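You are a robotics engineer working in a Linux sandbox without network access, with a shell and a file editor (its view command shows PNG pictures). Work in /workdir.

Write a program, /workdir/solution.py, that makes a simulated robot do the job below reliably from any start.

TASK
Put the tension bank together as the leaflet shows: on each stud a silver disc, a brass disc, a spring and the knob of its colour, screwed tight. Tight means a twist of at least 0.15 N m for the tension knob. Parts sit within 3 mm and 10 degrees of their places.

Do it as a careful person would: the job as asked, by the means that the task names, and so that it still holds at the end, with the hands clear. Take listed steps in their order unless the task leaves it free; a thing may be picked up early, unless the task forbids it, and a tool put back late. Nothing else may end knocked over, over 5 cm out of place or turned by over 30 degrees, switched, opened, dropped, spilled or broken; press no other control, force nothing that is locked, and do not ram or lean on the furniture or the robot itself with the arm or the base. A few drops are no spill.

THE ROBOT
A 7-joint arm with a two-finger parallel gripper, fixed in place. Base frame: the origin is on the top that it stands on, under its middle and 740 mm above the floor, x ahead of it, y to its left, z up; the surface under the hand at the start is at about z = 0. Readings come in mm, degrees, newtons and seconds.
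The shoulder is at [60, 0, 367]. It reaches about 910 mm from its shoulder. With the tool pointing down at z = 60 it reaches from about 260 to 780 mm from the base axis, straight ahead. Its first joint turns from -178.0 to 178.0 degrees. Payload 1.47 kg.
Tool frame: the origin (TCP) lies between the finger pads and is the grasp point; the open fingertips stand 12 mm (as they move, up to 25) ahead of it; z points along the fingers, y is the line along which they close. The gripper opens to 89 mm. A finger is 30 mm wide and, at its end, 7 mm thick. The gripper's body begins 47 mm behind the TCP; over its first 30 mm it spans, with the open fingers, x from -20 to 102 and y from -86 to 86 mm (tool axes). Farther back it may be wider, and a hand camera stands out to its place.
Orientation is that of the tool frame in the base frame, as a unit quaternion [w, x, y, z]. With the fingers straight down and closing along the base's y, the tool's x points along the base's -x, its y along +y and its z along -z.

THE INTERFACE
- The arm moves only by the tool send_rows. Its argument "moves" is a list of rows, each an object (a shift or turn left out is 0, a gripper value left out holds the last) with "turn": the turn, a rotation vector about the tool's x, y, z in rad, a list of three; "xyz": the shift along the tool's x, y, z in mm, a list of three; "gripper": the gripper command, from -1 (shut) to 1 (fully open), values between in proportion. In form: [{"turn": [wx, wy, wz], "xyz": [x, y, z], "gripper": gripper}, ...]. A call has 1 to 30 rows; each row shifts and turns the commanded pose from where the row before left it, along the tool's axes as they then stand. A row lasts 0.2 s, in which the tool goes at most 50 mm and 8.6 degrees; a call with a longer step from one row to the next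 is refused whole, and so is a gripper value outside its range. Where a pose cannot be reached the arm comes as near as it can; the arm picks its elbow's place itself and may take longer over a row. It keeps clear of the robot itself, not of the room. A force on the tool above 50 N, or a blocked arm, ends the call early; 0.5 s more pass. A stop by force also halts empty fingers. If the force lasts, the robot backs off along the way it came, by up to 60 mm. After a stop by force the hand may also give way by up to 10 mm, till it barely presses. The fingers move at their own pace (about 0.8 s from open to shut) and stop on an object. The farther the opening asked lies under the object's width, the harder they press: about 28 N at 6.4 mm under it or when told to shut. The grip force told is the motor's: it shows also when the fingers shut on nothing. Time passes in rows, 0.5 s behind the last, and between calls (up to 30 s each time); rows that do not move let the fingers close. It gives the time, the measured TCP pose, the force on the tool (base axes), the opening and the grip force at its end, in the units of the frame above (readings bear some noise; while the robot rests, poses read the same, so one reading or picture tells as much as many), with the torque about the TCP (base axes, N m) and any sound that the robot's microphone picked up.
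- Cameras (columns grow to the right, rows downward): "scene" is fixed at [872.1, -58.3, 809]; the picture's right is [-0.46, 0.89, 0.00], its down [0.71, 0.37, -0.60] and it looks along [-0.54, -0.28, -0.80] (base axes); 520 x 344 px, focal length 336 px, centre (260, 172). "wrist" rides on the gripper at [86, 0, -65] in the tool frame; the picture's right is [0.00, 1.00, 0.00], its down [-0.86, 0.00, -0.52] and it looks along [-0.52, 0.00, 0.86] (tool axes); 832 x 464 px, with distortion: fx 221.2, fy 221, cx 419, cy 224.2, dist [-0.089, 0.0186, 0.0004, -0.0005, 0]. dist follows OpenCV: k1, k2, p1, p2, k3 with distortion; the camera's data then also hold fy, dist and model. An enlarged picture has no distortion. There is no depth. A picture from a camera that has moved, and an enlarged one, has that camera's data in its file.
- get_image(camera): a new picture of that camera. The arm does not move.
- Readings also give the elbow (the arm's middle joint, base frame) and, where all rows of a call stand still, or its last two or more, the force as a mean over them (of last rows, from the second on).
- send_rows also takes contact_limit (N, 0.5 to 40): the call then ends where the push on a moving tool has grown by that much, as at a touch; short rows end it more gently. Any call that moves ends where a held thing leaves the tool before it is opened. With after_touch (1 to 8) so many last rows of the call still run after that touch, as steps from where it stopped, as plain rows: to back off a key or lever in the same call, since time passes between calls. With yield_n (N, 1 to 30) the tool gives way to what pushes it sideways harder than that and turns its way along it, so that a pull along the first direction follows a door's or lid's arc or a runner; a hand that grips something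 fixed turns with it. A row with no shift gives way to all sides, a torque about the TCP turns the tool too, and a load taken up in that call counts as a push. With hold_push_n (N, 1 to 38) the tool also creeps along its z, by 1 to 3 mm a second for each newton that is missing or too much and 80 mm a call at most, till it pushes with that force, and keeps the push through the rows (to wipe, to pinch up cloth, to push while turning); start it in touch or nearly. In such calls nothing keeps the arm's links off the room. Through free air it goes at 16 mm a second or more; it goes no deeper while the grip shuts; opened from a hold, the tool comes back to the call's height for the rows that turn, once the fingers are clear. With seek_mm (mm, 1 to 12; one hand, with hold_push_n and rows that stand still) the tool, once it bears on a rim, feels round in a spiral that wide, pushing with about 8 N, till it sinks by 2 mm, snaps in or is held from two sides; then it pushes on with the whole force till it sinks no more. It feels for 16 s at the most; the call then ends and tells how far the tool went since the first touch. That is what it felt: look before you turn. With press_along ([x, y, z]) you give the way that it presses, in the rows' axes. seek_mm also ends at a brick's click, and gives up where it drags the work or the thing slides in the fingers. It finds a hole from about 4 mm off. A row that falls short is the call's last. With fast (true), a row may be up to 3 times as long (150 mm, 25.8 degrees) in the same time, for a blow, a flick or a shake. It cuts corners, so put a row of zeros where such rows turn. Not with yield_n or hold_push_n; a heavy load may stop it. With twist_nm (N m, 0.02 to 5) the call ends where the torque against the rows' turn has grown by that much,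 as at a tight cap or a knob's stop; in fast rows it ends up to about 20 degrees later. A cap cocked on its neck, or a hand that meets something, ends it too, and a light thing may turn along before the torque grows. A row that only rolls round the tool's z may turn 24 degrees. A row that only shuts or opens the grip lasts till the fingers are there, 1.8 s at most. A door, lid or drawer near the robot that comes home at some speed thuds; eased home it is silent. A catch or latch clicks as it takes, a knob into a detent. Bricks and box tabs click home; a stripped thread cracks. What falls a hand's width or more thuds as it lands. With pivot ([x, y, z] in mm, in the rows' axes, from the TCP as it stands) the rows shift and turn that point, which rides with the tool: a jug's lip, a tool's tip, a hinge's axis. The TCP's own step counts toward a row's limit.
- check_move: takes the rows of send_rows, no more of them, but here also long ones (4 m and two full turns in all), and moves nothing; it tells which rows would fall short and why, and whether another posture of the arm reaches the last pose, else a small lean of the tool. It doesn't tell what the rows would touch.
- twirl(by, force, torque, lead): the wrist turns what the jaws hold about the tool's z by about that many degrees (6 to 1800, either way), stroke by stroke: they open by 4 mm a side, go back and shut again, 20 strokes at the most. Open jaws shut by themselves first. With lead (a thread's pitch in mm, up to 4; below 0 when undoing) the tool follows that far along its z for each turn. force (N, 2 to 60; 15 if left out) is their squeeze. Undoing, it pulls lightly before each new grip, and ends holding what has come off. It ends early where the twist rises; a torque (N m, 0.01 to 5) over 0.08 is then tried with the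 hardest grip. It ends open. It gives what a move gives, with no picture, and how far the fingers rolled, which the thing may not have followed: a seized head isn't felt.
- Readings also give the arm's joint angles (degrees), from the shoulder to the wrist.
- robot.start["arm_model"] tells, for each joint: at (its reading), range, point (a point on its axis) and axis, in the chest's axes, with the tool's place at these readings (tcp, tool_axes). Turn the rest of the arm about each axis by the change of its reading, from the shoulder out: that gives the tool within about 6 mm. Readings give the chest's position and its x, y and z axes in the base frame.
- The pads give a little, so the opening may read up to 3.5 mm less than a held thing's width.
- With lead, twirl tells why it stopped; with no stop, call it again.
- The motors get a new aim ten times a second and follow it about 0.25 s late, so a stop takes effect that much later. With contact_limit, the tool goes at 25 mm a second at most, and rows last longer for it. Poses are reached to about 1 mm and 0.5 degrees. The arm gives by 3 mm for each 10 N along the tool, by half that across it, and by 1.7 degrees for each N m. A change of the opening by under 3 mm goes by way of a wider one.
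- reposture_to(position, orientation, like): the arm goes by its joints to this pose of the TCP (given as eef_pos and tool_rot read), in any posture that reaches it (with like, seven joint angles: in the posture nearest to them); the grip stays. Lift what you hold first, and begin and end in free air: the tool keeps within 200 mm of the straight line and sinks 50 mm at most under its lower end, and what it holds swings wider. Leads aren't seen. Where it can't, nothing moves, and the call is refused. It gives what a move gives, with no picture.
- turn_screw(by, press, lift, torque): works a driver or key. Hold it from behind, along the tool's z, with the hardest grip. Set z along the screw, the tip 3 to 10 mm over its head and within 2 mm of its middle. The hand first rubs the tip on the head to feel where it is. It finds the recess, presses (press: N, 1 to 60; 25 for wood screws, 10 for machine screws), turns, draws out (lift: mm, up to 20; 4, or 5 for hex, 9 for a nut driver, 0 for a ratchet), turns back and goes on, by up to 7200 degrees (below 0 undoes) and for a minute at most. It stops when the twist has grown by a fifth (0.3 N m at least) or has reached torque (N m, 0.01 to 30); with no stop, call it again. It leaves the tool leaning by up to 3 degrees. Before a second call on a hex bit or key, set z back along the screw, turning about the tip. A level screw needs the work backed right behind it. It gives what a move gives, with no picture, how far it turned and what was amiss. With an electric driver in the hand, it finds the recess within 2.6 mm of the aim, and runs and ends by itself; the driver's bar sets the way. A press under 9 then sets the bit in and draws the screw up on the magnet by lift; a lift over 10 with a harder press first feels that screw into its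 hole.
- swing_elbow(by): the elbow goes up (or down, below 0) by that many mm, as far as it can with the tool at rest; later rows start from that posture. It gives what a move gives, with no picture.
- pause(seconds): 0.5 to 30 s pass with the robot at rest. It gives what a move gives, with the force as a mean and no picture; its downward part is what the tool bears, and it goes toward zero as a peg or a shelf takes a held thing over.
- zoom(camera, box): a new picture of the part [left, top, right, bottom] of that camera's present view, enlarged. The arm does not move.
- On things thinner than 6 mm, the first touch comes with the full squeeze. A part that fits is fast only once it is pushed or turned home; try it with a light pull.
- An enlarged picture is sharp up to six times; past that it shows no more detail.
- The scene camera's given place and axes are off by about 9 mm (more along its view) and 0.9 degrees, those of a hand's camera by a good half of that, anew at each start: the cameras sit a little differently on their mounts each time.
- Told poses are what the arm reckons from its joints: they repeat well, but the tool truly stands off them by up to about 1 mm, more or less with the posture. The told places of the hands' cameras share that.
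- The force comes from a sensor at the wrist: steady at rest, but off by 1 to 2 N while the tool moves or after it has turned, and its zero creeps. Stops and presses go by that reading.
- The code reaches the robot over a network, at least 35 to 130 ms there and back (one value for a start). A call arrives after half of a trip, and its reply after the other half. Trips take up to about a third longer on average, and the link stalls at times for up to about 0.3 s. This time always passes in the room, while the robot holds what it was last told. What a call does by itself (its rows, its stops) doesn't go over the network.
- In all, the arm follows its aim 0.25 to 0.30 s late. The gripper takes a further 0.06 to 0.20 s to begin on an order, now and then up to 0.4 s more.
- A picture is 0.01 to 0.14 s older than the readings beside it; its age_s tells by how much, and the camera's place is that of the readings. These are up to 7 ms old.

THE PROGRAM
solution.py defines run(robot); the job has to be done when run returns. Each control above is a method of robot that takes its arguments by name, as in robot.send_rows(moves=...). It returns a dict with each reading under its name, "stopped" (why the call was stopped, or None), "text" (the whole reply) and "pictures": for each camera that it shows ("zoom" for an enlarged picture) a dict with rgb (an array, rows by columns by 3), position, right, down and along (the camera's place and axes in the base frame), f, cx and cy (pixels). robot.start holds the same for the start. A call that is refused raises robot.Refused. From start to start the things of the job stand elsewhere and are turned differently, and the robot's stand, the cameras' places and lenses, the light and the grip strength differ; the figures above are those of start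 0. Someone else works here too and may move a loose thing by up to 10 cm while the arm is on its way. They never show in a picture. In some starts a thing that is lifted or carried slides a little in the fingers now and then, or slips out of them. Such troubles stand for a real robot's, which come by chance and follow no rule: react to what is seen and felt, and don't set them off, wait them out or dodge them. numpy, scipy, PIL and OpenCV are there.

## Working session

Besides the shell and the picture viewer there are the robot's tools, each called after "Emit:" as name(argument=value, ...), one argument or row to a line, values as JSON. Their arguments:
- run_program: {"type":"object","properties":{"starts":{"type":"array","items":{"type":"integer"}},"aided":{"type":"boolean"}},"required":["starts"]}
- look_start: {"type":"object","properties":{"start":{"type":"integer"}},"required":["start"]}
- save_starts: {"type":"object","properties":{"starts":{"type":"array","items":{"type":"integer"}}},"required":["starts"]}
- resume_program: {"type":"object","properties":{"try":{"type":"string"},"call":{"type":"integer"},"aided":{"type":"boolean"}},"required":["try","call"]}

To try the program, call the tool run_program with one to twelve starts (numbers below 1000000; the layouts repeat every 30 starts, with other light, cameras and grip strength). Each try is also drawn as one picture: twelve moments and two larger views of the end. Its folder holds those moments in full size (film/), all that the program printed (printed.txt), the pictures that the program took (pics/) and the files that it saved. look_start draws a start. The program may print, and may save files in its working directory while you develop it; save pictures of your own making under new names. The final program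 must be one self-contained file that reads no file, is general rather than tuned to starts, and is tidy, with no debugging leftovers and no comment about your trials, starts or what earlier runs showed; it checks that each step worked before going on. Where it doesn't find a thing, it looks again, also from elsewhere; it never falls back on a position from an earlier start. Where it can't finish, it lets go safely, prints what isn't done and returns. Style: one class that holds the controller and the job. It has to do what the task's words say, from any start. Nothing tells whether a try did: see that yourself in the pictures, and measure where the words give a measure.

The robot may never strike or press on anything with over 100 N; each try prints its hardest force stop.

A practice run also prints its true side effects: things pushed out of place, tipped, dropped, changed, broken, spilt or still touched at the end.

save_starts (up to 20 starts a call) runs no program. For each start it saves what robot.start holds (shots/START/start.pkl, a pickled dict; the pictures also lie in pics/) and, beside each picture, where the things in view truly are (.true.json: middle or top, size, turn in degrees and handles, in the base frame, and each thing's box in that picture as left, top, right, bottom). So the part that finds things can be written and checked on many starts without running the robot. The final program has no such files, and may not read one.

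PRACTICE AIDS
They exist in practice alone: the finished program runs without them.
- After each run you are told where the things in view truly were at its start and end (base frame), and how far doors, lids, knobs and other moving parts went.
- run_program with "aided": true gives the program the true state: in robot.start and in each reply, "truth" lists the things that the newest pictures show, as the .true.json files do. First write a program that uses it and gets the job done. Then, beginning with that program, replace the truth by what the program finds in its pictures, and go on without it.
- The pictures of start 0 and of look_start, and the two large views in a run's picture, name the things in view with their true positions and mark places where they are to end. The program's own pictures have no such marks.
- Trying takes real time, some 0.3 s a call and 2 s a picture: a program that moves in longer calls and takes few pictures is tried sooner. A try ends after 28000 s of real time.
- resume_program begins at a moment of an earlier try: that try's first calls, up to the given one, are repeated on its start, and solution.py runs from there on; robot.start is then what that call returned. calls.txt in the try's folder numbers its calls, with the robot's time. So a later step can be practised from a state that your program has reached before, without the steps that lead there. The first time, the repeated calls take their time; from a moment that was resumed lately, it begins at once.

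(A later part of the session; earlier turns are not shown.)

```bash
cd /workdir; sed -n 518,650p dev/src/f_job.py; cat dev/src/z_dev.py
```

```text
    def tighten(self, index):
        """Screw a knob down until it holds the twist asked for."""
        kind, opening = COLOURS[index], 2 * KNOB.radius + 16
        heading = bearing(self.stud(index, 0)) + 70

        def grip(foot):
            return np.r_[self.stud(index, foot + 2 + fingertip(2 * KNOB.radius)), heading, 0]

        self.set_opening(opening)
        if not self.travel(grip(HOVER - 5), opening):
            raise Setback("found no way to a knob on its stud")
        self.follow_bank(self.look(self.stud(index, 40), 80), index)
        foot = self.foot_on_stud(kind, index)
        if foot is None or not self.travel(grip(HOVER - 5), opening):
            self.refind_bank(index)
            raise Setback(f"cannot get at the {NAMES[kind]} on its stud")
        if not self.move(grip(foot), step=4, touch=4):
            raise Setback("a finger touched a knob on its stud")
        for _ in range(4):
            self.reply = self.robot.twirl(by=1200, force=15, torque=TIGHT + 0.1, lead=1.0)
            self.adopt_reading()
            if self.reply["stopped"]:
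                break
        twist = self.felt_twist(opening)
        self.move(raised(self.pose, 45))
        foot = self.foot_on_stud(kind, index)
        if twist < TIGHT + 0.03 or foot is None or foot > KNOB.seat + 2.5:
            raise Setback(f"the {NAMES[kind]} is not tight yet")

    def felt_twist(self, opening):
        """Grip a knob, turn it on little by little, and return the twist that it holds."""
        self.move(self.pose + [0, 0, 0, np.clip(self.reply["joint angles"][6] - 60, 0, 120), 0])
        free = self.reply["wrist_torque"][2]
        self.set_opening(0)
        twists = [0.0]
        while len(twists) < 12 and np.mean(twists[-2:]) < TIGHT + 0.06:
            self.move(self.pose - [0, 0, 0, 2, 0])
            twists.append(self.reply["wrist_torque"][2] - free)
        self.set_opening(opening)
        self.adopt_reading()
        return np.mean(twists[-2:])

    def recover(self):
        """After a setback: get clear, put down what is held, and look for what has fallen."""
        where = self.pose[:3]
        self.rise()
        if self.holds():
            self.set_down()
        elif self.held:
            fallen, self.held = self.held.kind, None
            self.set_opening(50)
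            self.search(fallen, where)

    def attempt(self, step, *arguments, tries=18):
        """Repeat a step until it works; tell whether it did."""
        for _ in range(tries):
            try:
                if step(*arguments) is not False:
                    return True
            except (Setback, self.robot.Refused) as setback:
                print(f"Setback: {setback}")
                if isinstance(setback, Missing):
                    return False
                try:
                    self.recover()
                except (Setback, self.robot.Refused) as further:
                    print(f"Setback: {further}")
        return False

    def mount(self, kind, index):
        """Bring one part on to a stud. Tell False where this only got as far as to make room round
        the part, or to stand it up."""
        if self.held:
            self.recover()
        part = self.choose(kind)
        if part.tries % 3 == 2:
            self.make_room(part)
            return False
        self.pick(part, kind)
        side_in_doubt = kind in DISCS and abs(part.axis[2]) < 0.96
        if side_in_doubt or not self.thread_on(index):
            self.set_down()
            return False
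        if self.foot_on_stud(kind, index) is None:
            self.search(kind, self.stud(index, 0))
            raise Setback(f"a {NAMES[kind]} is not on its stud")
        self.stacks[index].append(kind)
        for mistaken in [other for other in self.parts if self.all_mounted(other.kind)]:
            self.forget(mistaken)
            self.scan(mistaken.centre, 220, twist=30)
        return True

    def prepare(self, views):
        """Find the bank in the next view that shows it, and measure it and what lies round it."""
        self.board = self.bank = next(filter(None, map(spot_bank, views)), None)
        if self.bank is None:
            raise Missing("did not find the bank")
        self.draw_back()
        self.calibrate()
        self.measure_leaflet()
        self.survey()

    def withdraw(self):
        """Put down anything still held, and draw the hand clear."""
        if self.holds():
            self.rise()
            self.set_down()
        self.move(raised(self.pose, max(170 - self.pose[2], 0)))

    def work(self):
        undone = []
        if not self.attempt(self.prepare, self.first_views(), tries=5):
            print("Not done: the bank was not found, so nothing is assembled.")
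            return
        for layer, name in enumerate(("silver", "brass", "spring", None)):
            for index, colour in enumerate(COLOURS):
                kind = name or colour
                if len(self.stacks[index]) < layer or not self.attempt(self.mount, kind, index):
                    undone.append(f"no {NAMES[kind]} on the {colour} stud")
                elif kind in COLOURS and not self.attempt(self.tighten, index, tries=3):
                    undone.append(f"the {NAMES[kind]} is not tight")
        self.attempt(self.withdraw, tries=3)
        print("Not done: " + "; ".join(undone) if undone else "The tension bank is assembled and tight.")


def run(robot):
    TensionBank(robot).work()


import pickle, time, traceback, sys
np.set_printoptions(precision=2,suppress=True,linewidth=200)
def log(*a):
    with open('log.txt','a') as f: print(*a,file=f)
def J(a,n=1): return '['+' '.join('%.*f'%(n,v) for v in np.ravel(a))+']'
def P(p): return '%s %s ax%s s%.2f'%(p.kind,J(p.centre),J(p.axis,2),p.score if hasattr(p,'score') else 0)
class Abort(Exception): pass
LIMIT=12; SKIP=True; CHAOS=0.2
_print=print
def print(*a,**k):
    if k or not str(a[0]).startswith('Setback'): _print(*a,**k)
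FITS=[]
_fit=fit_part
def fit_part(*a,**k):
    r=_fit(*a,**k); FITS.append(r); del FITS[:-20]; return r
class Spy:
    def __init__(s,r): s.r=r; s.start=r.start; s.truth=None; s.Refused=r.Refused; s.n=0; s.tq=[]
    def __getattr__(s,n):
        def f(**k):
            s.n+=1; t0=time.time()
            if s.n>2500: raise Abort()
            try: o=getattr(s.r,n)(**k)
            except Exception as e: log('REFUSED',n,str(e)[:300]); raise
            if o.get('pictures'): s.truth=o.get('truth')
            if n=='check_move':
                if 'every row' not in o['text']: log('  check',o['text'][:200])
            elif 'eef_pos' in o:
                s.tq.append(o['wrist_torque'][2])
                x=' | '.join(l for l in o['text'].split('\n') if not l.startswith(('t:','eef_pos','tool_rot','force:','wrist_torque','gripper_width','finger_force','joint angles','elbow:','chest','joints allow','mean force')))
                log('  #%d %s t%.0f r%.1f'%(s.n,n,o['t'],time.time()-t0),J(o['eef_pos']),'q',J(o['joint angles'],0),'w%.1f'%o['gripper_width'],'F',J(o['force']),x.split('; the commanded')[0][:260])
            return o
        return f
class Dev(TensionBank):
    n=0; bad=0
    def near(s,p):
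        if not s.robot.truth: return ''
        u=min(s.robot.truth,key=lambda u:np.linalg.norm(np.array(u['centre'])-p)); return 'TRUE %s d%s tilt %s'%(u['name'],J(np.array(u['centre'])-p),u.get('tilt'))
    def look(s,centre=None,half=45.):
        v=super().look(centre,half); s.n+=1; tag=sys._getframe(1).f_code.co_name
        d=dict(vars(v)); d['rgb']=np.clip(v.rgb*s.white+.5,0,255).astype(np.uint8); d['clear']=np.packbits(v.clear.astype(bool),-1)
        d['rgb']=cv2.imencode('.png',d['rgb'])[1]
        pickle.dump(dict(view=d,white=s.white,tag=tag,centre=centre,truth=s.robot.truth,board=s.board,bank=s.bank,pose=s.pose,q=s.reply['joint angles'],width=s.reply['gripper_width'],held=s.held and vars(s.held),stacks=s.stacks,parts=s.parts,leaflet=s.leaflet,call=s.robot.n,cam=(s.camera_origin,s.camera_axes)),open('v%03d.pkl'%s.n,'wb'))
        log(' pic',s.n,tag,J(s.pose,0))
        return v
    def calibrate(s): super().calibrate(); log('BANK',J(s.bank.origin),'%.2f'%s.bank.yaw,J(s.camera_origin),'grip')
    def measure_leaflet(s): super().measure_leaflet(); log('LEAF',J(s.leaflet.origin),J([s.leaflet.yaw,s.leaflet.lean,s.leaflet.width]))
    def survey(s):
        super().survey(); log('SURVEY',' '.join(sorted(p.kind for p in s.parts)))
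        for p in s.parts: log('   ',P(p))
    def examine(s,p): v=super().examine(p); log('A',P(p),s.near(p.centre)); return v
    def approach(s,p): r=super().approach(p); log('GRASP',P(p),J(r[0]),s.opening,r[1],s.near(p.centre)); return r
    def mount(s,k,i): log('MOUNT',k,i); return super().mount(k,i)
    def set_down(s): log('SETDOWN',P(s.held)); return super().set_down()
    def study_hold(s,v):
        b=P(s.held)
        try: super().study_hold(v)
        finally: log('HOLD',b,'->',P(s.held),J([f.score for f in FITS[-15:]],2),s.near(v.tool[0]+v.tool[1]@s.held.centre))
    def slide(s,sh,push,opening): log('SLIDING',J(sh),push,J(s.pose)); super().slide(sh,push,opening)
    def draw_back(s): p=s.pose.copy(); super().draw_back(); log('BACK %.0f'%np.linalg.norm((p-s.pose)[:3]))
    def raise_elbow(s,o): log('ELBOW'); super().raise_elbow(o)
    def attempt(s,step,*a,**k):
        r=super().attempt(step,*a,**k)
        if not r: print('GAVE UP',step.__name__,a[:2]); raise Abort()
        return r
    def drag(s,p): log('DRAG',P(p)); super().drag(p)
    def drags(s,p):
        for pose,sh in super().drags(p): log('SLIDE',J(pose),J(sh),'to',J(p.centre+sh)); yield pose,sh
    seen=None
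    def search(s,k,w): log('SEARCH',k,J(w,0)); n=s.n; super().search(k,w); log('FOUND',s.n-n,' ; '.join(P(p) for p in s.loose(k)))
    def feel_stack(s,k,i): n=len(s.parts); super().feel_stack(k,i); log('FEEL',k,i,len(s.parts)-n)
    def thread_on(s,i):
        if s.seen is None: s.seen=set(); s.rng=np.random.default_rng(int(s.robot.start['pictures']['scene']['rgb'].sum())) if CHAOS else None
        key=sum(map(len,s.stacks)); r=s.rng
        if CHAOS and key not in s.seen:
            s.seen.add(key); u=r.random()
            if u<CHAOS:
                s.rise(); g=s.pose.copy(); g[:2]+=r.uniform(.5,1.05)*(s.stud(i,0)-g[:3])[:2]+r.normal(0,12,2); g[3]=bearing(g); g[4]=np.clip(g[4]+r.uniform(-40,40),-30,45)
                if s.travel(g,s.held.width):
                    log('CHAOS drop',s.held.kind); s.set_opening(60); s.set_opening(0); s.bad-=1; raise Setback('chaos')
            elif u<CHAOS*1.0:
                h=s.held; j=(i+int(r.integers(1,4)))%4
                if not(s.stacks[j] and s.stacks[j][-1] in COLOURS) and super().thread_on(j):
                    log('CHAOS stud',h.kind,j); s.held=h; s.set_opening(0); s.bad-=1; raise Setback('chaos')
        return super().thread_on(i)
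    def tighten(s,i):
        if not SKIP: super().tighten(i)
    def follow_bank(s,v,i,slack=1.2):
        b=s.stud(i,0); n=sorted(spot_labels(v,s.bank,slack)); r=super().follow_bank(v,i,slack); log('SHIFT',r,n,J(s.stud(i,0)-b,2),'total',J(s.bank.origin-s.board.origin),'%.2f'%(s.bank.yaw-s.board.yaw)); return r
    def feel_for_hole(s,l): n=s.robot.n; r=super().feel_for_hole(l); log('HOLE',s.held.kind,(s.robot.n-n+1)//3,r if r is None else J(r[:2],2)); return r
    def foot_on_stud(s,k,i): n=s.n; r=super().foot_on_stud(k,i); log('SITS',k,r and '%.1f'%(r-SHAPES[k].seat),'views',s.n-n,J([f.score for f in FITS[-2:]],2)); return r
    def felt_twist(s,p): n=len(s.robot.tq); r=super().felt_twist(p); log('TWIST %.2f'%r,J(s.robot.tq[n:],2),'grip %.0f'%0); return r
    def recover(s):
        log('SETBACK',traceback.format_exc().strip().split('\n')[-1]); s.bad+=1
        if s.bad>LIMIT: raise Abort()
        super().recover()
def run(robot):
    try: Dev(Spy(robot)).work()
    except Abort: print('ABORTED')
```

```bash
cd /workdir; cat dev/src/a_geom.py; cat dev/src/d_find.py
```

```text
"""Assemble the thread tension bank: two discs, a spring and a tight knob on each stud.

Lengths are in mm and angles in degrees. A tool pose is (x, y, z, heading, tilt) with the
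closing line level: the heading is the side that the hand camera is on, and a positive
tilt lifts the camera. The bank's frame has its origin on the table under the plate's
middle, x from the yellow stud to the blue one and y toward the leaflet. The board's frame
is the bank's as first found; the mat, the pegs and the furniture are given in it.
"""
from functools import partial
from itertools import islice
from types import SimpleNamespace as Record

import cv2
import numpy as np
from scipy.ndimage import map_coordinates
from scipy.optimize import least_squares
from scipy.spatial.transform import Rotation

UP = np.array([0.0, 0.0, 1.0])
SHOULDER = np.array([60.0, 0.0, 367.0])
JOINT_RANGES = ((-160, 160), (-70, 112), (-60, 60), (33, 177), (-85, 85), (-88, 170), (-160, 160))
ARM_RADIUS = 48.0
ROBOT_STAND = (-145, 145, -145, 225, -50, 105)
ROBOT_POSTS = (((60, 0), 75, 400), ((-100, 170), 60, 2000))
TRAVEL_HEIGHT, HOVER = 120.0, 105.0
LEVER_LEAN = 122.0  # the greatest lean from which a held disc can be levered upright on its rim
SQUARE = 0.16  # the most of a part's axis that may lie along the closing line in a true grasp

COLOURS = ("yellow", "green", "red", "blue")
STUD_X = (-97.5, -32.5, 32.5, 97.5)
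MAT_TOP, PEG_TOP, PLATE_TOP, STUD_TOP, THREAD_START = 8.0, 16.0, 28.0, 67.0, 60.0
MAT = (-430, 430, -190, 130, -50, MAT_TOP)
PLATE = (-130, 130, -42.5, 42.5, -50, PLATE_TOP)
PEGS = np.array([[x, y, 0.0] for x in (-260, -195, 195, 260) for y in (20, 85)])
SHELF = (235, 2000, 140, 2000, 325, 2000)
WALL = (-2000, 2000, 375, 2000, -50, 2000)
GUIDES = np.array([[x + 22, 24.0, PLATE_TOP] for x in STUD_X])
LABELS = np.array([[x, -32.0, PLATE_TOP] for x in STUD_X])
LABEL_SIZE = (28.0, 12.0)
TIGHT = 0.15
LEAFLET_WIDTH, LEAFLET_LENGTH = 420.0, 297.0

# A profile lists (radius, height over the part's middle) from the lower lip of the hole,
# round the outside, to the upper lip. The pads take the part at the height "grip". Let go
# at a lean of up to "steady", it settles upright.
SILVER = Record(profile=[(3.2, -2.5), (16, -2.5), (16, 0.4), (3.2, 2.4)],
                radius=16, half=2.5, grip=-1.0, seat=28.0, steady=55, least_score=0.4)
BRASS = Record(profile=[(3.2, -2.4), (16, -0.5), (16, 2.5), (3.2, 2.5)],
               radius=16, half=2.5, grip=1.0, seat=33.0, steady=55, least_score=0.5)
SPRING = Record(profile=[(9, -8), (10.4, -7.7), (6.7, 7.3), (5.4, 7.9)],
                radius=11, half=8, grip=-0.5, seat=38.0, steady=20, least_score=0.45)
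KNOB = Record(profile=[(3.2, -8), (8, -8), (14, -3), (14, 7), (3.2, 8)],
              radius=14, half=8, grip=2.0, seat=54.0, steady=25, least_score=0.45)
DISCS = ("silver", "brass")
SHAPES = {"silver": SILVER, "brass": BRASS, "spring": SPRING, **dict.fromkeys(COLOURS, KNOB)}
NAMES = {"silver": "silver disc", "brass": "brass disc", "spring": "spring", **{c: f"{c} knob" for c in COLOURS}}


# ---------------------------------------------------------------- geometry

def unit(vectors):
    return vectors / np.maximum(np.linalg.norm(vectors, axis=-1, keepdims=True), 1e-9)


def dot(a, b):
    return np.sum(a * b, axis=-1, keepdims=True)


def wrap(angle):
    return (angle + 180.0) % 360.0 - 180.0


def angle_between(a, b):
    return float(np.degrees(np.arccos(np.clip(a @ b, -1, 1))))


def square_to(axis):
    """Two directions square to an axis and to each other."""
    first = unit(np.cross(axis, [0.6, 0.8, 0.01]))
    return np.array([first, np.cross(axis, first)])


def direction(vector):
    return np.degrees(np.arctan2(vector[..., 1], vector[..., 0]))


def bearing(point):
    """Direction in which a point lies from the shoulder."""
    return direction(point[..., :3] - SHOULDER)


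def turned(yaw):
    return Rotation.from_euler("z", yaw, degrees=True).as_matrix()


def leaning(yaw, lean):
    return Rotation.from_euler("xz", np.stack([-lean, yaw], -1), degrees=True).as_matrix()


def to_room(frame, points):
    return np.asarray(points, float) @ turned(frame.yaw).T + frame.origin


def to_frame(frame, points):
    return (points - frame.origin) @ turned(frame.yaw)


def top_of(kind):
    """The height that a part reaches on its stud; a knob's, before it is screwed down."""
    return (THREAD_START if kind in COLOURS else SHAPES[kind].seat) + 2 * SHAPES[kind].half


def table_of(*columns):
    """Every combination of the given values, as flat arrays."""
    return [grid.ravel().astype(float) for grid in np.meshgrid(*columns, indexing="ij")]


def tool_axes(heading, tilt):
    """The tool's x, y and z as the columns of a matrix, for one pose or for many."""
    h, t = np.broadcast_arrays(np.radians(heading), np.radians(tilt))
    x = np.stack([np.cos(h) * np.cos(t), np.sin(h) * np.cos(t), np.sin(t)], -1)
    y = np.stack([np.sin(h), -np.cos(h), 0 * h], -1)
    return np.stack([x, y, np.cross(x, y)], -1)


def poses_with(tool_point, point, heading, tilt):
    """The poses that bring a point of the tool's frame to a point of the room."""
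    offset = (tool_axes(heading, tilt) @ np.asarray(tool_point, float)[..., None])[..., 0]
    return np.column_stack([point - offset, heading, tilt])


def upright_tilt(held_axis):
    """The tilt at which a part stands upright, given its axis in the tool's frame."""
    return wrap(np.degrees(np.arctan2(held_axis[..., 0], -held_axis[..., 2])) - 14) + 14


def raised(pose, by):
    return pose + np.array([0, 0, by, 0, 0])


def aloft(poses):
    return np.maximum(poses, [-np.inf, -np.inf, TRAVEL_HEIGHT, -np.inf, -np.inf])


def between(first, last, step):
    """Poses along the straight line to the last one, no more than a row apart."""
    change = last - first
    change[3] = wrap(change[3])
    rows = max(np.linalg.norm(change[:3]) / step, np.linalg.norm(change[3:]) / 7.0, 1)
    return np.linspace(first, first + change, int(np.ceil(rows)) + 1)[1:]


def fingertip(width):
    """How far the fingertips stand ahead of the TCP at an opening."""
    return np.sqrt(55.0 ** 2 - ((width - 18) / 2) ** 2) - 30.0


def hand_boxes(narrow, wide):
    """Boxes in the tool's frame round the hand, its fingers anywhere between two openings."""
    tip = fingertip(narrow)
    boxes = []
    for thick, low, high in ((7, tip - 17, tip), (14, tip - 48, tip - 17), (30, -47, tip - 44)):
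        near, far = narrow / 2, wide / 2 + thick
        boxes += [(-15, 15, near, far, low, high), (-15, 15, -far, -near, low, high)]
    knuckles = 54 + 0.37 * wide
    return boxes + [(-18, 18, -knuckles, knuckles, -85, -43), (-27, 27, -52, 52, -75, -47),
                    (-38, 38, -52, 52, -150, -75), (-57, -30, -18, 18, -128, -76),
                    (35, 75, -16, 16, -125, -82), (68, 108, -16, 16, -92, -50)]


def box_points(box, spacing):
    """A grid of points over the faces of a box."""
    low, high = np.reshape(box, (3, 2)).T
    counts = np.ceil((high - low) / spacing).astype(int) + 1
    points = np.column_stack(table_of(*map(np.linspace, low, high, counts)))
    return points[np.any(np.isclose(points, low) | np.isclose(points, high), axis=1)]


def drum_points(place, radius, low, high):
    """Points round both ends of an upright cylinder."""
    turns, heights = table_of(np.linspace(0, 2 * np.pi, 20), [low, high])
    return np.column_stack([place[0] + radius * np.cos(turns), place[1] + radius * np.sin(turns), heights])


def box_distance(points, box):
    low, high = np.reshape(box, (3, 2)).T
    beyond = np.maximum(low - points, points - high)
    return np.linalg.norm(np.maximum(beyond, 0), axis=-1) + np.minimum(beyond.max(-1), 0)


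def arm_chain(model, joints):
    """Points on the joints' axes, those axes, and the tool's place and axes, for many postures."""
    turn = np.tile(np.eye(3), (len(joints), 1, 1))
    shift = np.tile(SHOULDER * UP, (len(joints), 1))
    points, axes = [], []
    for point, axis, change in zip(model["point"], model["axis"], np.radians(joints - model["at"]).T):
        points.append(turn @ point + shift)
        axes.append(turn @ axis)
        turn = Rotation.from_rotvec(axes[-1] * change[:, None]).as_matrix() @ turn
        shift = points[-1] - turn @ point
    tool = turn @ np.transpose(model["tool_axes"])
    return np.stack(points, 1), np.stack(axes, 1), turn @ model["tcp"] + shift, tool


def postures_for(model, poses):
    """Joint angles for poses, with the elbow up and the wrist unflipped, and which of them reach."""
    side = bearing(poses)
    twist, wanted = wrap(poses[:, 3] - side), tool_axes(poses[:, 3], poses[:, 4])
    joints = np.tile([0.0, 25, 0, 120, 0, 35, 0], (len(poses), 1))
    joints[:, [0, 5, 6]] += np.column_stack([side, -poses[:, 4] * np.cos(np.radians(twist)), -twist])
    plain = 1e-4 * np.array([0, 0, 2, 0, 1, 0, 0])
    for _ in range(30):
        points, axes, at, tool = arm_chain(model, joints)
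        miss = np.hstack([(poses[:, :3] - at) / 300, Rotation.from_matrix(wanted @ tool.swapaxes(1, 2)).as_rotvec()])
        slopes = np.concatenate([np.cross(axes, at[:, None] - points) / 300, axes], -1)
        steps = np.linalg.solve(slopes @ slopes.swapaxes(1, 2) + np.diag(plain + 3e-4),
                                slopes @ miss[..., None] - (plain * np.radians(joints))[..., None])[..., 0]
        joints += np.degrees(steps) / np.maximum(np.abs(steps).max(1, keepdims=True) / 0.25, 1)
    low, high = np.transpose(JOINT_RANGES)
    return joints, (np.abs(miss).max(1) < 3e-3) & ((joints > low) & (joints < high)).all(1)


def arm_balls(model, joints):
    """Middles of balls that cover the arm from the hand to the elbow, for many postures."""
    points, axes, _, tool = arm_chain(model, joints)
    wrist, flange, forearm, aside = points[:, 4], points[:, 6], axes[:, 4], axes[:, 5]
    spans = ((flange, flange - 105 * tool[..., 2], 4), (wrist, wrist - 340 * forearm, 9),
             (wrist - 50 * aside, wrist - 35 * aside - 120 * forearm, 4), (points[:, 3], points[:, 2], 2))
    return np.concatenate([np.linspace(*span, axis=1) for span in spans], 1)


def tool_reading(reply):
    w, x, y, z = reply["tool_rot"]
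    return np.array(reply["eef_pos"], float), Rotation.from_quat([x, y, z, w]).as_matrix()


def directions(kind):
    """Ways that a resting part's axis may point: straight up, straight down, and rings between."""
    leans = [22, 55, 125, 158] if kind in DISCS else [28, 60, 90, 105, 148]
    tilts, turns = np.radians(table_of(leans, np.arange(0, 360, 22.5)))
    return np.vstack([UP, -UP, np.column_stack([np.sin(tilts) * np.cos(turns), np.sin(tilts) * np.sin(turns),
                                                np.cos(tilts)])])


def stands_above(shape, axes):
    """How high a part's middle is over its lowest point."""
    radii, heights = np.array(shape.profile, float).T
    upness = axes[..., 2:]
    return np.max(radii * np.sqrt(np.maximum(1 - upness ** 2, 0)) - heights * upness, -1)


def locate(views, kind, near, floor, slack=4.0, toward=None):
    """The place and axis of a part that the first view shows near a point, however it lies;
    with toward, its axis is known to point to that side."""
    shape, eye = SHAPES[kind], views[0].origin
    patches = [close_up(view, near, kind) for view in views]
    shifts = np.column_stack(table_of(np.arange(-slack, slack + 1, 2), np.arange(-slack, slack + 1, 2), [0]))
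    seeds = []
    for axis in directions(kind):
        if toward is not None and axis @ toward < 0.1:
            continue
        height = floor + stands_above(shape, axis)
        centres = eye + (near - eye) * (height - eye[2]) / (near[2] - eye[2]) + shifts
        scores = np.mean([agreement(p, 0, shape, centres, np.tile(axis, (len(shifts), 1))) for p in patches], 0)
        seeds.append((scores.max(), centres[scores.argmax()], axis))

    def edge_on(axis, limit):
        return kind in DISCS and abs(axis[2]) < 0.85 and abs(axis @ unit(views[-1].origin - near)) < limit

    level, aslant = [], []
    for _, centre, axis in sorted(seeds, key=lambda seed: -seed[0]):
        if abs(axis[2]) == 1:
            level.append((centre, axis))
        elif len(aslant) < 4 and not edge_on(axis, 0.7) and all(angle_between(axis, a) > 35 for _, a in aslant):
            aslant.append((centre, axis))
    rise, level_lean, bonus = (3, 3, 0.03) if len(views) > 1 else (0, 0, 0.08)
    fits = [fit_part(patches, kind, centre, axis, (1.5, 1.5, rise), level_lean if abs(axis[2]) == 1 else 9, 0.004)
            for centre, axis in level + aslant]
    return max(fits, key=lambda fit: fit.score - edge_on(fit.axis, 0.5)
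               + bonus * (abs(fit.axis[2]) > 0.98) * (0.7 + 0.3 * fit.axis[2]))


def colour_of_disc(view, centre):
    """What a round thing is by its colour, if it is a disc; brass keeps some of its colour even in a glare."""
    tints = tint(close_up(view, centre, "silver", scale=1.0, half=9).rgb)
    if np.median((tints * np.exp(-1j * np.radians(HUES["brass"]))).real) > 0.09:
        return "brass"
    return "silver" if np.median(np.abs(tints)) < 0.2 else None


def colour_share(view, part):
    """How much of what a view shows within a knob's outline has the knob's colour."""
    points = outline(KNOB, part.centre[None], part.axis[None], view.origin)[0][0]
    inside = view.rgb[masked(view, [points]).clear < view.clear]
    return np.sum(colour_strength(tint(inside), part.kind) > 0.13) / max(len(inside), 1)


def side_up(view, part):
    """A disc's axis, pointed by the face that a view shows: the shading of a dome curves, that of a flat does not."""
    facing = part.axis * np.sign(part.axis @ (view.origin - part.centre))
    steps = np.arange(-17, 17.1, 0.5)
    grid = level_grid(steps, steps, 2.0)
    rgb, clear = resample(view, grid @ np.vstack([square_to(facing), facing]) + part.centre)
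    face = np.abs(np.linalg.norm(grid[..., :2], axis=-1) - 9.75) < 3.25
    slopes = np.stack(np.gradient(blur(brightness(rgb), 2), 0.5), -1)[face & clear]
    if len(slopes) < 100:
        return part.axis
    curving = np.median(np.linalg.norm(slopes - np.median(slopes, 0), axis=1))
    upside_down = curving < 0.018 if part.kind == "silver" else curving > 0.04
    return -facing if upside_down else facing


def likely_spots(rgb, clear):
    """Kind and pixel of what looks like a part in a plan view of 1 mm to the pixel."""
    tints = tint(rgb)
    spots = []
    for name in COLOURS:
        strength = np.clip(colour_strength(tints, name) - 0.13, 0, 0.25) * clear
        spots += [(name, peak) for peak in peaks(blur(strength, 7), 0.06, 14)]
    offsets = level_grid(np.arange(-22.0, 23), np.arange(-22.0, 23), 0.0) @ [1, 1j, 0]
    ring = np.exp(-(np.abs(offsets) - SILVER.radius) ** 2 / 2)
    ring = ring / ring.sum() * np.exp(2j * np.angle(offsets))
    edges = edge_field(rgb, 1.3) * clear
    rims = cv2.filter2D(edges.real, -1, ring.real) + cv2.filter2D(edges.imag, -1, ring.imag)
    rims /= np.maximum(cv2.filter2D(clear.astype(np.float32), -1, np.abs(ring)), 0.55)
    spots += [("silver", peak) for peak in peaks(rims, 0.26, 14)]
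    background = cv2.medianBlur(np.clip(rgb.mean(-1), 0, 255).astype(np.uint8), 61)
    dark = np.clip(np.log(background + 6.0) - brightness(rgb), 0, 1) * clear * (np.abs(tints) < 0.35)
    dark = cv2.morphologyEx(cv2.morphologyEx(dark, cv2.MORPH_CLOSE, disc(4)), cv2.MORPH_OPEN, disc(5))
    return spots + [("spring", peak) for peak in peaks(blur(dark, 5), 0.4, 12)]


def masked(view, outlines):
    """The view without what lies within the given sets of points."""
    clear = view.clear.copy()
    for points in outlines:
        if ((points - view.origin) @ view.axes)[:, 2].min() > 5:
            pixels = np.clip(project(view, points), -9999, 9999).round().astype(np.int32)
            cv2.fillConvexPoly(clear, cv2.convexHull(pixels), 0.0)
    return Record(**{**vars(view), "clear": clear})


def without_labels(view, bank):
    """The view without the bank's labels, but with whatever lies on them."""
    clear, tints = view.clear.copy(), tint(view.rgb)
    for label, name in zip(LABELS, COLOURS):
        around = masked(view, [to_room(bank, label + box_points((-17, 17, -9, 9, 0, 1), 40))]).clear == 0
        coloured = cv2.dilate((colour_strength(tints, name) > 0.1).astype(np.uint8), disc(2)) > 0
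        clear[around & coloured] = 0
    return Record(**{**vars(view), "clear": clear})
```

```bash
cd /workdir; wc -l runs/030_start1046/log.txt; grep -n -v "raise_elbow\|no free place" runs/030_start1046/log.txt | cut -c1-170 | tail -90 | head -90
```

```text
972 runs/030_start1046/log.txt
882:ELBOW
883:  check would fall short: row 11, 12, 13 (row 11: the arm is stretched; short by 0.0 mm and 6.0 degrees; another posture of the arm reaches the last pose)
884:  #622 swing_elbow t814 r0.9 [182.4 579.0 119.6] q [-0 90 68 127 -175 47 90] w31.3 F [-0.3 0.1 0.0] out of reach, approached as far as the arm can: row 1
885:ELBOW
886:  check would fall short: row 11, 12, 13 (row 11: the arm is stretched; short by 0.0 mm and 6.0 degrees; another posture of the arm reaches the last pose)
887:  #624 swing_elbow t816 r0.9 [182.4 579.0 119.6] q [-0 90 68 127 -175 47 90] w31.3 F [-0.1 0.1 0.0] out of reach, approached as far as the arm can: row 1
888:ELBOW
889:  check would fall short: row 11, 12, 13 (row 11: the arm is stretched; short by 0.0 mm and 6.0 degrees; another posture of the arm reaches the last pose)
890:  #626 swing_elbow t818 r0.9 [182.4 579.0 119.6] q [-0 90 68 127 -175 47 90] w31.3 F [-0.1 0.1 0.0] out of reach, approached as far as the arm can: row 1
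891:ELBOW
892:  check would fall short: row 11, 12, 13 (row 11: the arm is stretched; short by 0.0 mm and 6.0 degrees; another posture of the arm reaches the last pose)
893:  #628 swing_elbow t821 r0.9 [182.4 579.0 119.6] q [-0 90 68 127 -175 47 90] w31.3 F [-0.1 0.2 0.0] out of reach, approached as far as the arm can: row 1
894:ELBOW
895:  check would fall short: row 11, 12, 13 (row 11: the arm is stretched; short by 0.0 mm and 6.0 degrees; another posture of the arm reaches the last pose)
896:  #630 swing_elbow t823 r1.4 [182.5 579.0 119.6] q [-0 90 68 127 -175 47 90] w31.3 F [-0.1 0.2 0.1] out of reach, approached as far as the arm can: row 1
897:ELBOW
898:  check would fall short: row 11, 12, 13 (row 11: the arm is stretched; short by 0.0 mm and 6.0 degrees; another posture of the arm reaches the last pose)
899:  #632 swing_elbow t825 r1.0 [182.4 579.0 119.6] q [-0 90 68 127 -175 47 90] w31.3 F [0.0 0.1 0.1] out of reach, approached as far as the arm can: row 1
900:ELBOW
901:  check would fall short: row 11, 12, 13 (row 11: the arm is stretched; short by 0.0 mm and 6.0 degrees; another posture of the arm reaches the last pose)
902:  #634 swing_elbow t827 r0.9 [182.4 579.0 119.6] q [-0 90 68 127 -175 47 90] w31.3 F [0.0 0.0 0.0] out of reach, approached as far as the arm can: row 1
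903:ELBOW
904:  check would fall short: row 11, 12, 13 (row 11: the arm is stretched; short by 0.0 mm and 6.0 degrees; another posture of the arm reaches the last pose)
905:  #636 swing_elbow t830 r0.8 [182.4 579.0 119.6] q [-0 90 68 127 -175 47 90] w31.3 F [0.0 0.2 -0.1] out of reach, approached as far as the arm can: row 1
906:ELBOW
907:  check would fall short: row 11, 12, 13 (row 11: the arm is stretched; short by 0.0 mm and 6.0 degrees; another posture of the arm reaches the last pose)
908:  #638 swing_elbow t832 r1.0 [182.5 579.0 119.6] q [-0 90 68 127 -175 47 90] w31.3 F [-0.1 0.1 -0.1] out of reach, approached as far as the arm can: row 1
909:ELBOW
910:  check would fall short: row 11, 12, 13 (row 11: the arm is stretched; short by 0.0 mm and 6.0 degrees; another posture of the arm reaches the last pose)
911:  #640 swing_elbow t834 r0.9 [182.4 579.0 119.6] q [-0 90 68 127 -175 47 90] w31.3 F [-0.1 -0.1 0.0] out of reach, approached as far as the arm can: row 1
912:ELBOW
913:  check would fall short: row 11, 12, 13 (row 11: the arm is stretched; short by 0.0 mm and 6.0 degrees; another posture of the arm reaches the last pose)
914:  #642 swing_elbow t836 r0.8 [182.5 579.0 119.6] q [-0 90 68 127 -175 47 90] w31.3 F [-0.2 -0.1 0.0] out of reach, approached as far as the arm can: row 1
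915:ELBOW
916:  check would fall short: row 11, 12, 13 (row 11: the arm is stretched; short by 0.0 mm and 6.0 degrees; another posture of the arm reaches the last pose)
917:  #644 swing_elbow t838 r1.0 [182.4 579.0 119.6] q [-0 90 68 127 -175 47 90] w31.3 F [-0.2 0.0 0.1] out of reach, approached as far as the arm can: row 1
918:ELBOW
919:  check would fall short: row 11, 12, 13 (row 11: the arm is stretched; short by 0.0 mm and 6.0 degrees; another posture of the arm reaches the last pose)
920:  #646 swing_elbow t840 r1.0 [182.4 579.0 119.6] q [-0 90 68 127 -175 47 90] w31.3 F [-0.1 0.0 -0.1] out of reach, approached as far as the arm can: row 1
921:ELBOW
922:  check would fall short: row 11, 12, 13 (row 11: the arm is stretched; short by 0.0 mm and 6.0 degrees; another posture of the arm reaches the last pose)
923:  #648 swing_elbow t842 r0.8 [182.4 579.0 119.6] q [-0 90 68 127 -175 47 90] w31.3 F [-0.2 0.1 0.0] out of reach, approached as far as the arm can: row 1
924:ELBOW
925:  check would fall short: row 11, 12, 13 (row 11: the arm is stretched; short by 0.0 mm and 6.0 degrees; another posture of the arm reaches the last pose)
926:  #650 swing_elbow t844 r0.9 [182.4 579.0 119.6] q [-0 90 68 127 -175 47 90] w31.3 F [-0.1 0.2 -0.1] out of reach, approached as far as the arm can: row 1
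927:ELBOW
928:  check would fall short: row 11, 12, 13 (row 11: the arm is stretched; short by 0.0 mm and 6.0 degrees; another posture of the arm reaches the last pose)
929:  #652 swing_elbow t845 r0.9 [182.5 579.0 119.6] q [-0 90 68 127 -175 47 90] w31.3 F [-0.2 0.2 0.0] out of reach, approached as far as the arm can: row 1
930:ELBOW
931:  check would fall short: row 11, 12, 13 (row 11: the arm is stretched; short by 0.0 mm and 6.0 degrees; another posture of the arm reaches the last pose)
932:  #654 swing_elbow t847 r0.7 [182.4 579.0 119.6] q [-0 90 68 127 -175 47 90] w31.3 F [-0.2 0.1 0.0] out of reach, approached as far as the arm can: row 1
933:ELBOW
934:  check would fall short: row 11, 12, 13 (row 11: the arm is stretched; short by 0.0 mm and 6.0 degrees; another posture of the arm reaches the last pose)
935:  #656 swing_elbow t849 r0.9 [182.5 579.0 119.6] q [-0 90 68 127 -175 47 90] w31.3 F [-0.1 0.3 -0.2] out of reach, approached as far as the arm can: row 1
936:ELBOW
937:  check would fall short: row 11, 12, 13 (row 11: the arm is stretched; short by 0.0 mm and 6.0 degrees; another posture of the arm reaches the last pose)
938:  #658 swing_elbow t850 r0.8 [182.4 579.0 119.6] q [-0 90 68 127 -175 47 90] w31.3 F [0.0 0.3 -0.1] out of reach, approached as far as the arm can: row 1
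939:ELBOW
940:  check would fall short: row 11, 12, 13 (row 11: the arm is stretched; short by 0.0 mm and 6.0 degrees; another posture of the arm reaches the last pose)
941:  #660 swing_elbow t852 r0.8 [182.4 579.0 119.6] q [-0 90 68 127 -175 47 90] w31.3 F [-0.1 0.1 -0.2] out of reach, approached as far as the arm can: row 1
942:ELBOW
943:  check would fall short: row 11, 12, 13 (row 11: the arm is stretched; short by 0.0 mm and 6.0 degrees; another posture of the arm reaches the last pose)
944:  #662 swing_elbow t854 r0.7 [182.4 579.0 119.6] q [-0 90 68 127 -175 47 90] w31.3 F [-0.2 0.2 0.1] out of reach, approached as far as the arm can: row 1
945:ELBOW
946:  check would fall short: row 11, 12, 13 (row 11: the arm is stretched; short by 0.0 mm and 6.0 degrees; another posture of the arm reaches the last pose)
947:  #664 swing_elbow t856 r0.7 [182.4 579.0 119.6] q [-0 90 68 127 -175 47 90] w31.3 F [0.0 0.3 0.0] out of reach, approached as far as the arm can: row 1
948:ELBOW
949:  check would fall short: row 11, 12, 13 (row 11: the arm is stretched; short by 0.0 mm and 6.0 degrees; another posture of the arm reaches the last pose)
950:  #666 swing_elbow t857 r0.8 [182.4 579.0 119.6] q [-0 90 68 127 -175 47 90] w31.3 F [0.0 0.2 0.0] out of reach, approached as far as the arm can: row 1
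951:ELBOW
952:  check would fall short: row 11, 12, 13 (row 11: the arm is stretched; short by 0.0 mm and 6.0 degrees; another posture of the arm reaches the last pose)
953:  #668 swing_elbow t859 r0.9 [182.4 579.0 119.6] q [-0 90 68 127 -175 47 90] w31.3 F [0.1 0.1 -0.1] out of reach, approached as far as the arm can: row 1
954:ELBOW
955:  check would fall short: row 11, 12, 13 (row 11: the arm is stretched; short by 0.0 mm and 6.0 degrees; another posture of the arm reaches the last pose)
956:  #670 swing_elbow t860 r0.9 [182.4 579.0 119.6] q [-0 90 68 127 -175 47 90] w31.3 F [-0.1 0.1 0.0] out of reach, approached as far as the arm can: row 1
957:ELBOW
958:  check would fall short: row 11, 12, 13 (row 11: the arm is stretched; short by 0.0 mm and 6.0 degrees; another posture of the arm reaches the last pose)
959:  #672 swing_elbow t862 r0.9 [182.4 579.0 119.6] q [-0 90 68 127 -175 47 90] w31.3 F [0.0 0.1 0.0] out of reach, approached as far as the arm can: row 1
960:ELBOW
961:  check would fall short: row 11, 12, 13 (row 11: the arm is stretched; short by 0.0 mm and 6.0 degrees; another posture of the arm reaches the last pose)
962:  #674 swing_elbow t864 r0.7 [182.5 579.0 119.6] q [-0 90 68 127 -175 47 90] w31.3 F [-0.1 0.1 0.0] out of reach, approached as far as the arm can: row 1
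963:ELBOW
964:  check would fall short: row 11, 12, 13 (row 11: the arm is stretched; short by 0.0 mm and 6.0 degrees; another posture of the arm reaches the last pose)
965:  #676 swing_elbow t867 r1.4 [182.4 579.0 119.6] q [-0 90 68 127 -175 47 90] w31.3 F [-0.1 0.0 -0.2] out of reach, approached as far as the arm can: row 1
966:ELBOW
967:  check would fall short: row 11, 12, 13 (row 11: the arm is stretched; short by 0.0 mm and 6.0 degrees; another posture of the arm reaches the last pose)
968:  #678 swing_elbow t869 r0.9 [182.4 579.0 119.6] q [-0 90 68 127 -175 47 90] w31.3 F [-0.1 0.1 -0.2] out of reach, approached as far as the arm can: row 1
969:ELBOW
970:  check would fall short: row 11, 12, 13 (row 11: the arm is stretched; short by 0.0 mm and 6.0 degrees; another posture of the arm reaches the last pose)
971:  #680 swing_elbow t871 r0.7 [182.5 579.0 119.6] q [-0 90 68 127 -175 47 90] w31.3 F [0.1 0.2 -0.2] out of reach, approached as far as the arm can: row 1
```

```bash
cd /workdir; grep -n "SETBACK\|MOUNT\|SETDOWN\|CHAOS\|BANK\|BACK\|REFUSED" runs/030_start1046/log.txt | cut -c1-200 | head -50; grep -n "ELBOW" runs/030_start1046/log.txt | head -2; head -30 runs/030_start1046/log.txt | cut -c1-200
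```

```text
2:BACK 80
25:BANK [336.1 355.1 0.0] -90.05 [91.4 -1.1 -64.8] grip
59:MOUNT silver 0
75:CHAOS drop silver
78:SETBACK <run_path>.Setback: chaos
84:MOUNT silver 0
98:SETDOWN silver [-8.1 -0.0 23.4] ax[0.00 0.00 1.00] s0.00
114:MOUNT silver 0
128:SETDOWN silver [-9.3 -0.0 22.5] ax[-0.00 -0.00 1.00] s0.00
144:MOUNT silver 0
158:SETDOWN silver [-10.3 -0.0 22.6] ax[-0.00 -0.00 1.00] s0.00
174:MOUNT silver 0
209:MOUNT silver 1
226:CHAOS drop silver
229:SETBACK <run_path>.Setback: chaos
235:MOUNT silver 1
261:SETBACK <run_path>.Setback: a silver disc has moved, or is hidden from over it
263:MOUNT silver 1
278:SETBACK <run_path>.Setback: a move ended early (it was hindered)
280:MOUNT silver 1
281:SETBACK NoneType: None
290:SETBACK <run_path>.Setback: found no way to take a silver disc
291:MOUNT silver 1
295:SETBACK <run_path>.Setback: found no way to take a silver disc
296:MOUNT silver 1
310:SETBACK <run_path>.Setback: a green knob is not where it was
311:MOUNT silver 1
325:SETDOWN silver [-11.6 0.0 22.9] ax[-0.09 0.00 1.00] s0.00
328:REFUSED reposture_to it found no way there; nothing moved
330:REFUSED reposture_to it found no way there; nothing moved
417:SETBACK <run_path>.Setback: found no free place for a silver disc
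418:SETDOWN silver [-11.6 0.0 22.9] ax[-0.09 0.00 1.00] s0.00
509:MOUNT silver 1
510:SETBACK NoneType: None
511:SETDOWN silver [-11.6 0.0 22.9] ax[-0.09 0.00 1.00] s0.00
602:SETBACK <run_path>.Setback: found no free place for a silver disc
603:SETDOWN silver [-11.6 0.0 22.9] ax[-0.09 0.00 1.00] s0.00
694:MOUNT silver 1
695:SETBACK NoneType: None
696:SETDOWN silver [-11.6 0.0 22.9] ax[-0.09 0.00 1.00] s0.00
787:SETBACK <run_path>.Setback: found no free place for a silver disc
788:SETDOWN silver [-11.6 0.0 22.9] ax[-0.09 0.00 1.00] s0.00
879:MOUNT silver 1
880:SETBACK NoneType: None
881:SETDOWN silver [-11.6 0.0 22.9] ax[-0.09 0.00 1.00] s0.00
972:SETBACK <run_path>.Setback: found no free place for a silver disc
333:ELBOW
336:ELBOW
  #2 send_rows t4 r2.2 [347.7 4.0 327.5] q [63 -59 -47 146 -39 84 -141] w88.8 F [0.2 0.0 0.1] 
BACK 80
  #3 reposture_to t8 r2.3 [280.0 312.8 214.9] q [56 -9 -2 149 -1 36 1] w88.8 F [0.2 0.0 0.0] 
 pic 1 calibrate [280 313 215 55 5]
  #5 reposture_to t10 r1.0 [281.9 327.9 199.2] q [57 -2 -1 143 0 39 0] w88.8 F [0.1 -0.2 -0.1] 
 pic 2 calibrate [282 328 199 56 0]
  #7 reposture_to t13 r2.0 [256.0 501.7 125.8] q [72 31 -2 111 -5 40 112] w88.8 F [-0.1 0.1 -0.2] 
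 pic 3 calibrate [256 502 126 -37 5]
  #9 reposture_to t15 r1.4 [245.8 260.5 125.6] q [60 -2 -5 161 -15 20 84] w88.8 F [0.0 -0.3 -0.3] 
 pic 4 calibrate [246 260 126 -14 5]
  #11 reposture_to t17 r1.1 [249.0 272.0 163.0] q [47 -12 9 166 -26 15 60] w88.8 F [-0.1 -0.2 -0.1] 
  #12 reposture_to t19 r1.4 [252.0 283.3 120.2] q [55 6 0 172 -0 -24 0] w88.8 F [0.0 0.1 0.1] 
  #14 send_rows t20 r0.8 [251.5 282.9 99.9] q [56 14 0 171 2 -30 -1] w88.8 F [0.2 0.1 0.2] 
 pic 5 calibrate [252 283 100 56 25]
  #16 send_rows t21 r0.7 [251.5 282.7 119.5] q [56 6 0 172 2 -24 -1] w88.8 F [0.1 -0.2 -0.1] 
  #17 reposture_to t23 r0.8 [274.1 356.4 189.9] q [52 -4 5 160 -13 -0 14] w88.8 F [0.1 0.0 0.0] 
  #18 reposture_to t25 r1.3 [273.6 355.7 190.4] q [57 16 2 119 0 65 3] w88.8 F [0.1 -0.3 0.2] 
  #19 reposture_to t26 r0.7 [295.6 346.8 141.3] q [55 22 1 120 -0 58 0] w88.8 F [0.1 -0.3 0.0] 
 pic 6 calibrate [296 347 141 56 -20]
  #21 reposture_to t28 r0.9 [314.2 382.0 173.2] q [56 15 2 124 -6 47 -27] w88.8 F [-0.1 -0.3 0.0] 
  #22 reposture_to t29 r1.5 [332.8 417.0 125.7] q [54 23 1 124 8 31 -74] w88.8 F [0.0 0.0 0.1] 
 pic 7 calibrate [333 417 126 123 5]
  #24 reposture_to t32 r1.2 [350.0 211.8 126.3] q [33 5 2 150 10 27 -120] w88.8 F [-0.1 0.1 -0.1] 
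 pic 8 calibrate [350 212 126 145 5]
BANK [336.1 355.1 0.0] -90.05 [91.4 -1.1 -64.8] grip
  #26 reposture_to t38 r3.7 [312.7 354.0 307.7] q [64 -12 9 144 -64 52 117] w88.8 F [0.0 0.1 -0.1] 
 pic 9 measure_leaflet [313 354 308 0 50]
LEAF [-53.4 152.6 0.0] [0.7 29.0 420.0]
  #28 reposture_to t43 r2.6 [444.8 547.0 228.0] q [50 38 4 82 4 52 -36] w88.8 F [0.0 -0.5 0.0] 
 pic 10 scan [445 547 228 88 10]
```

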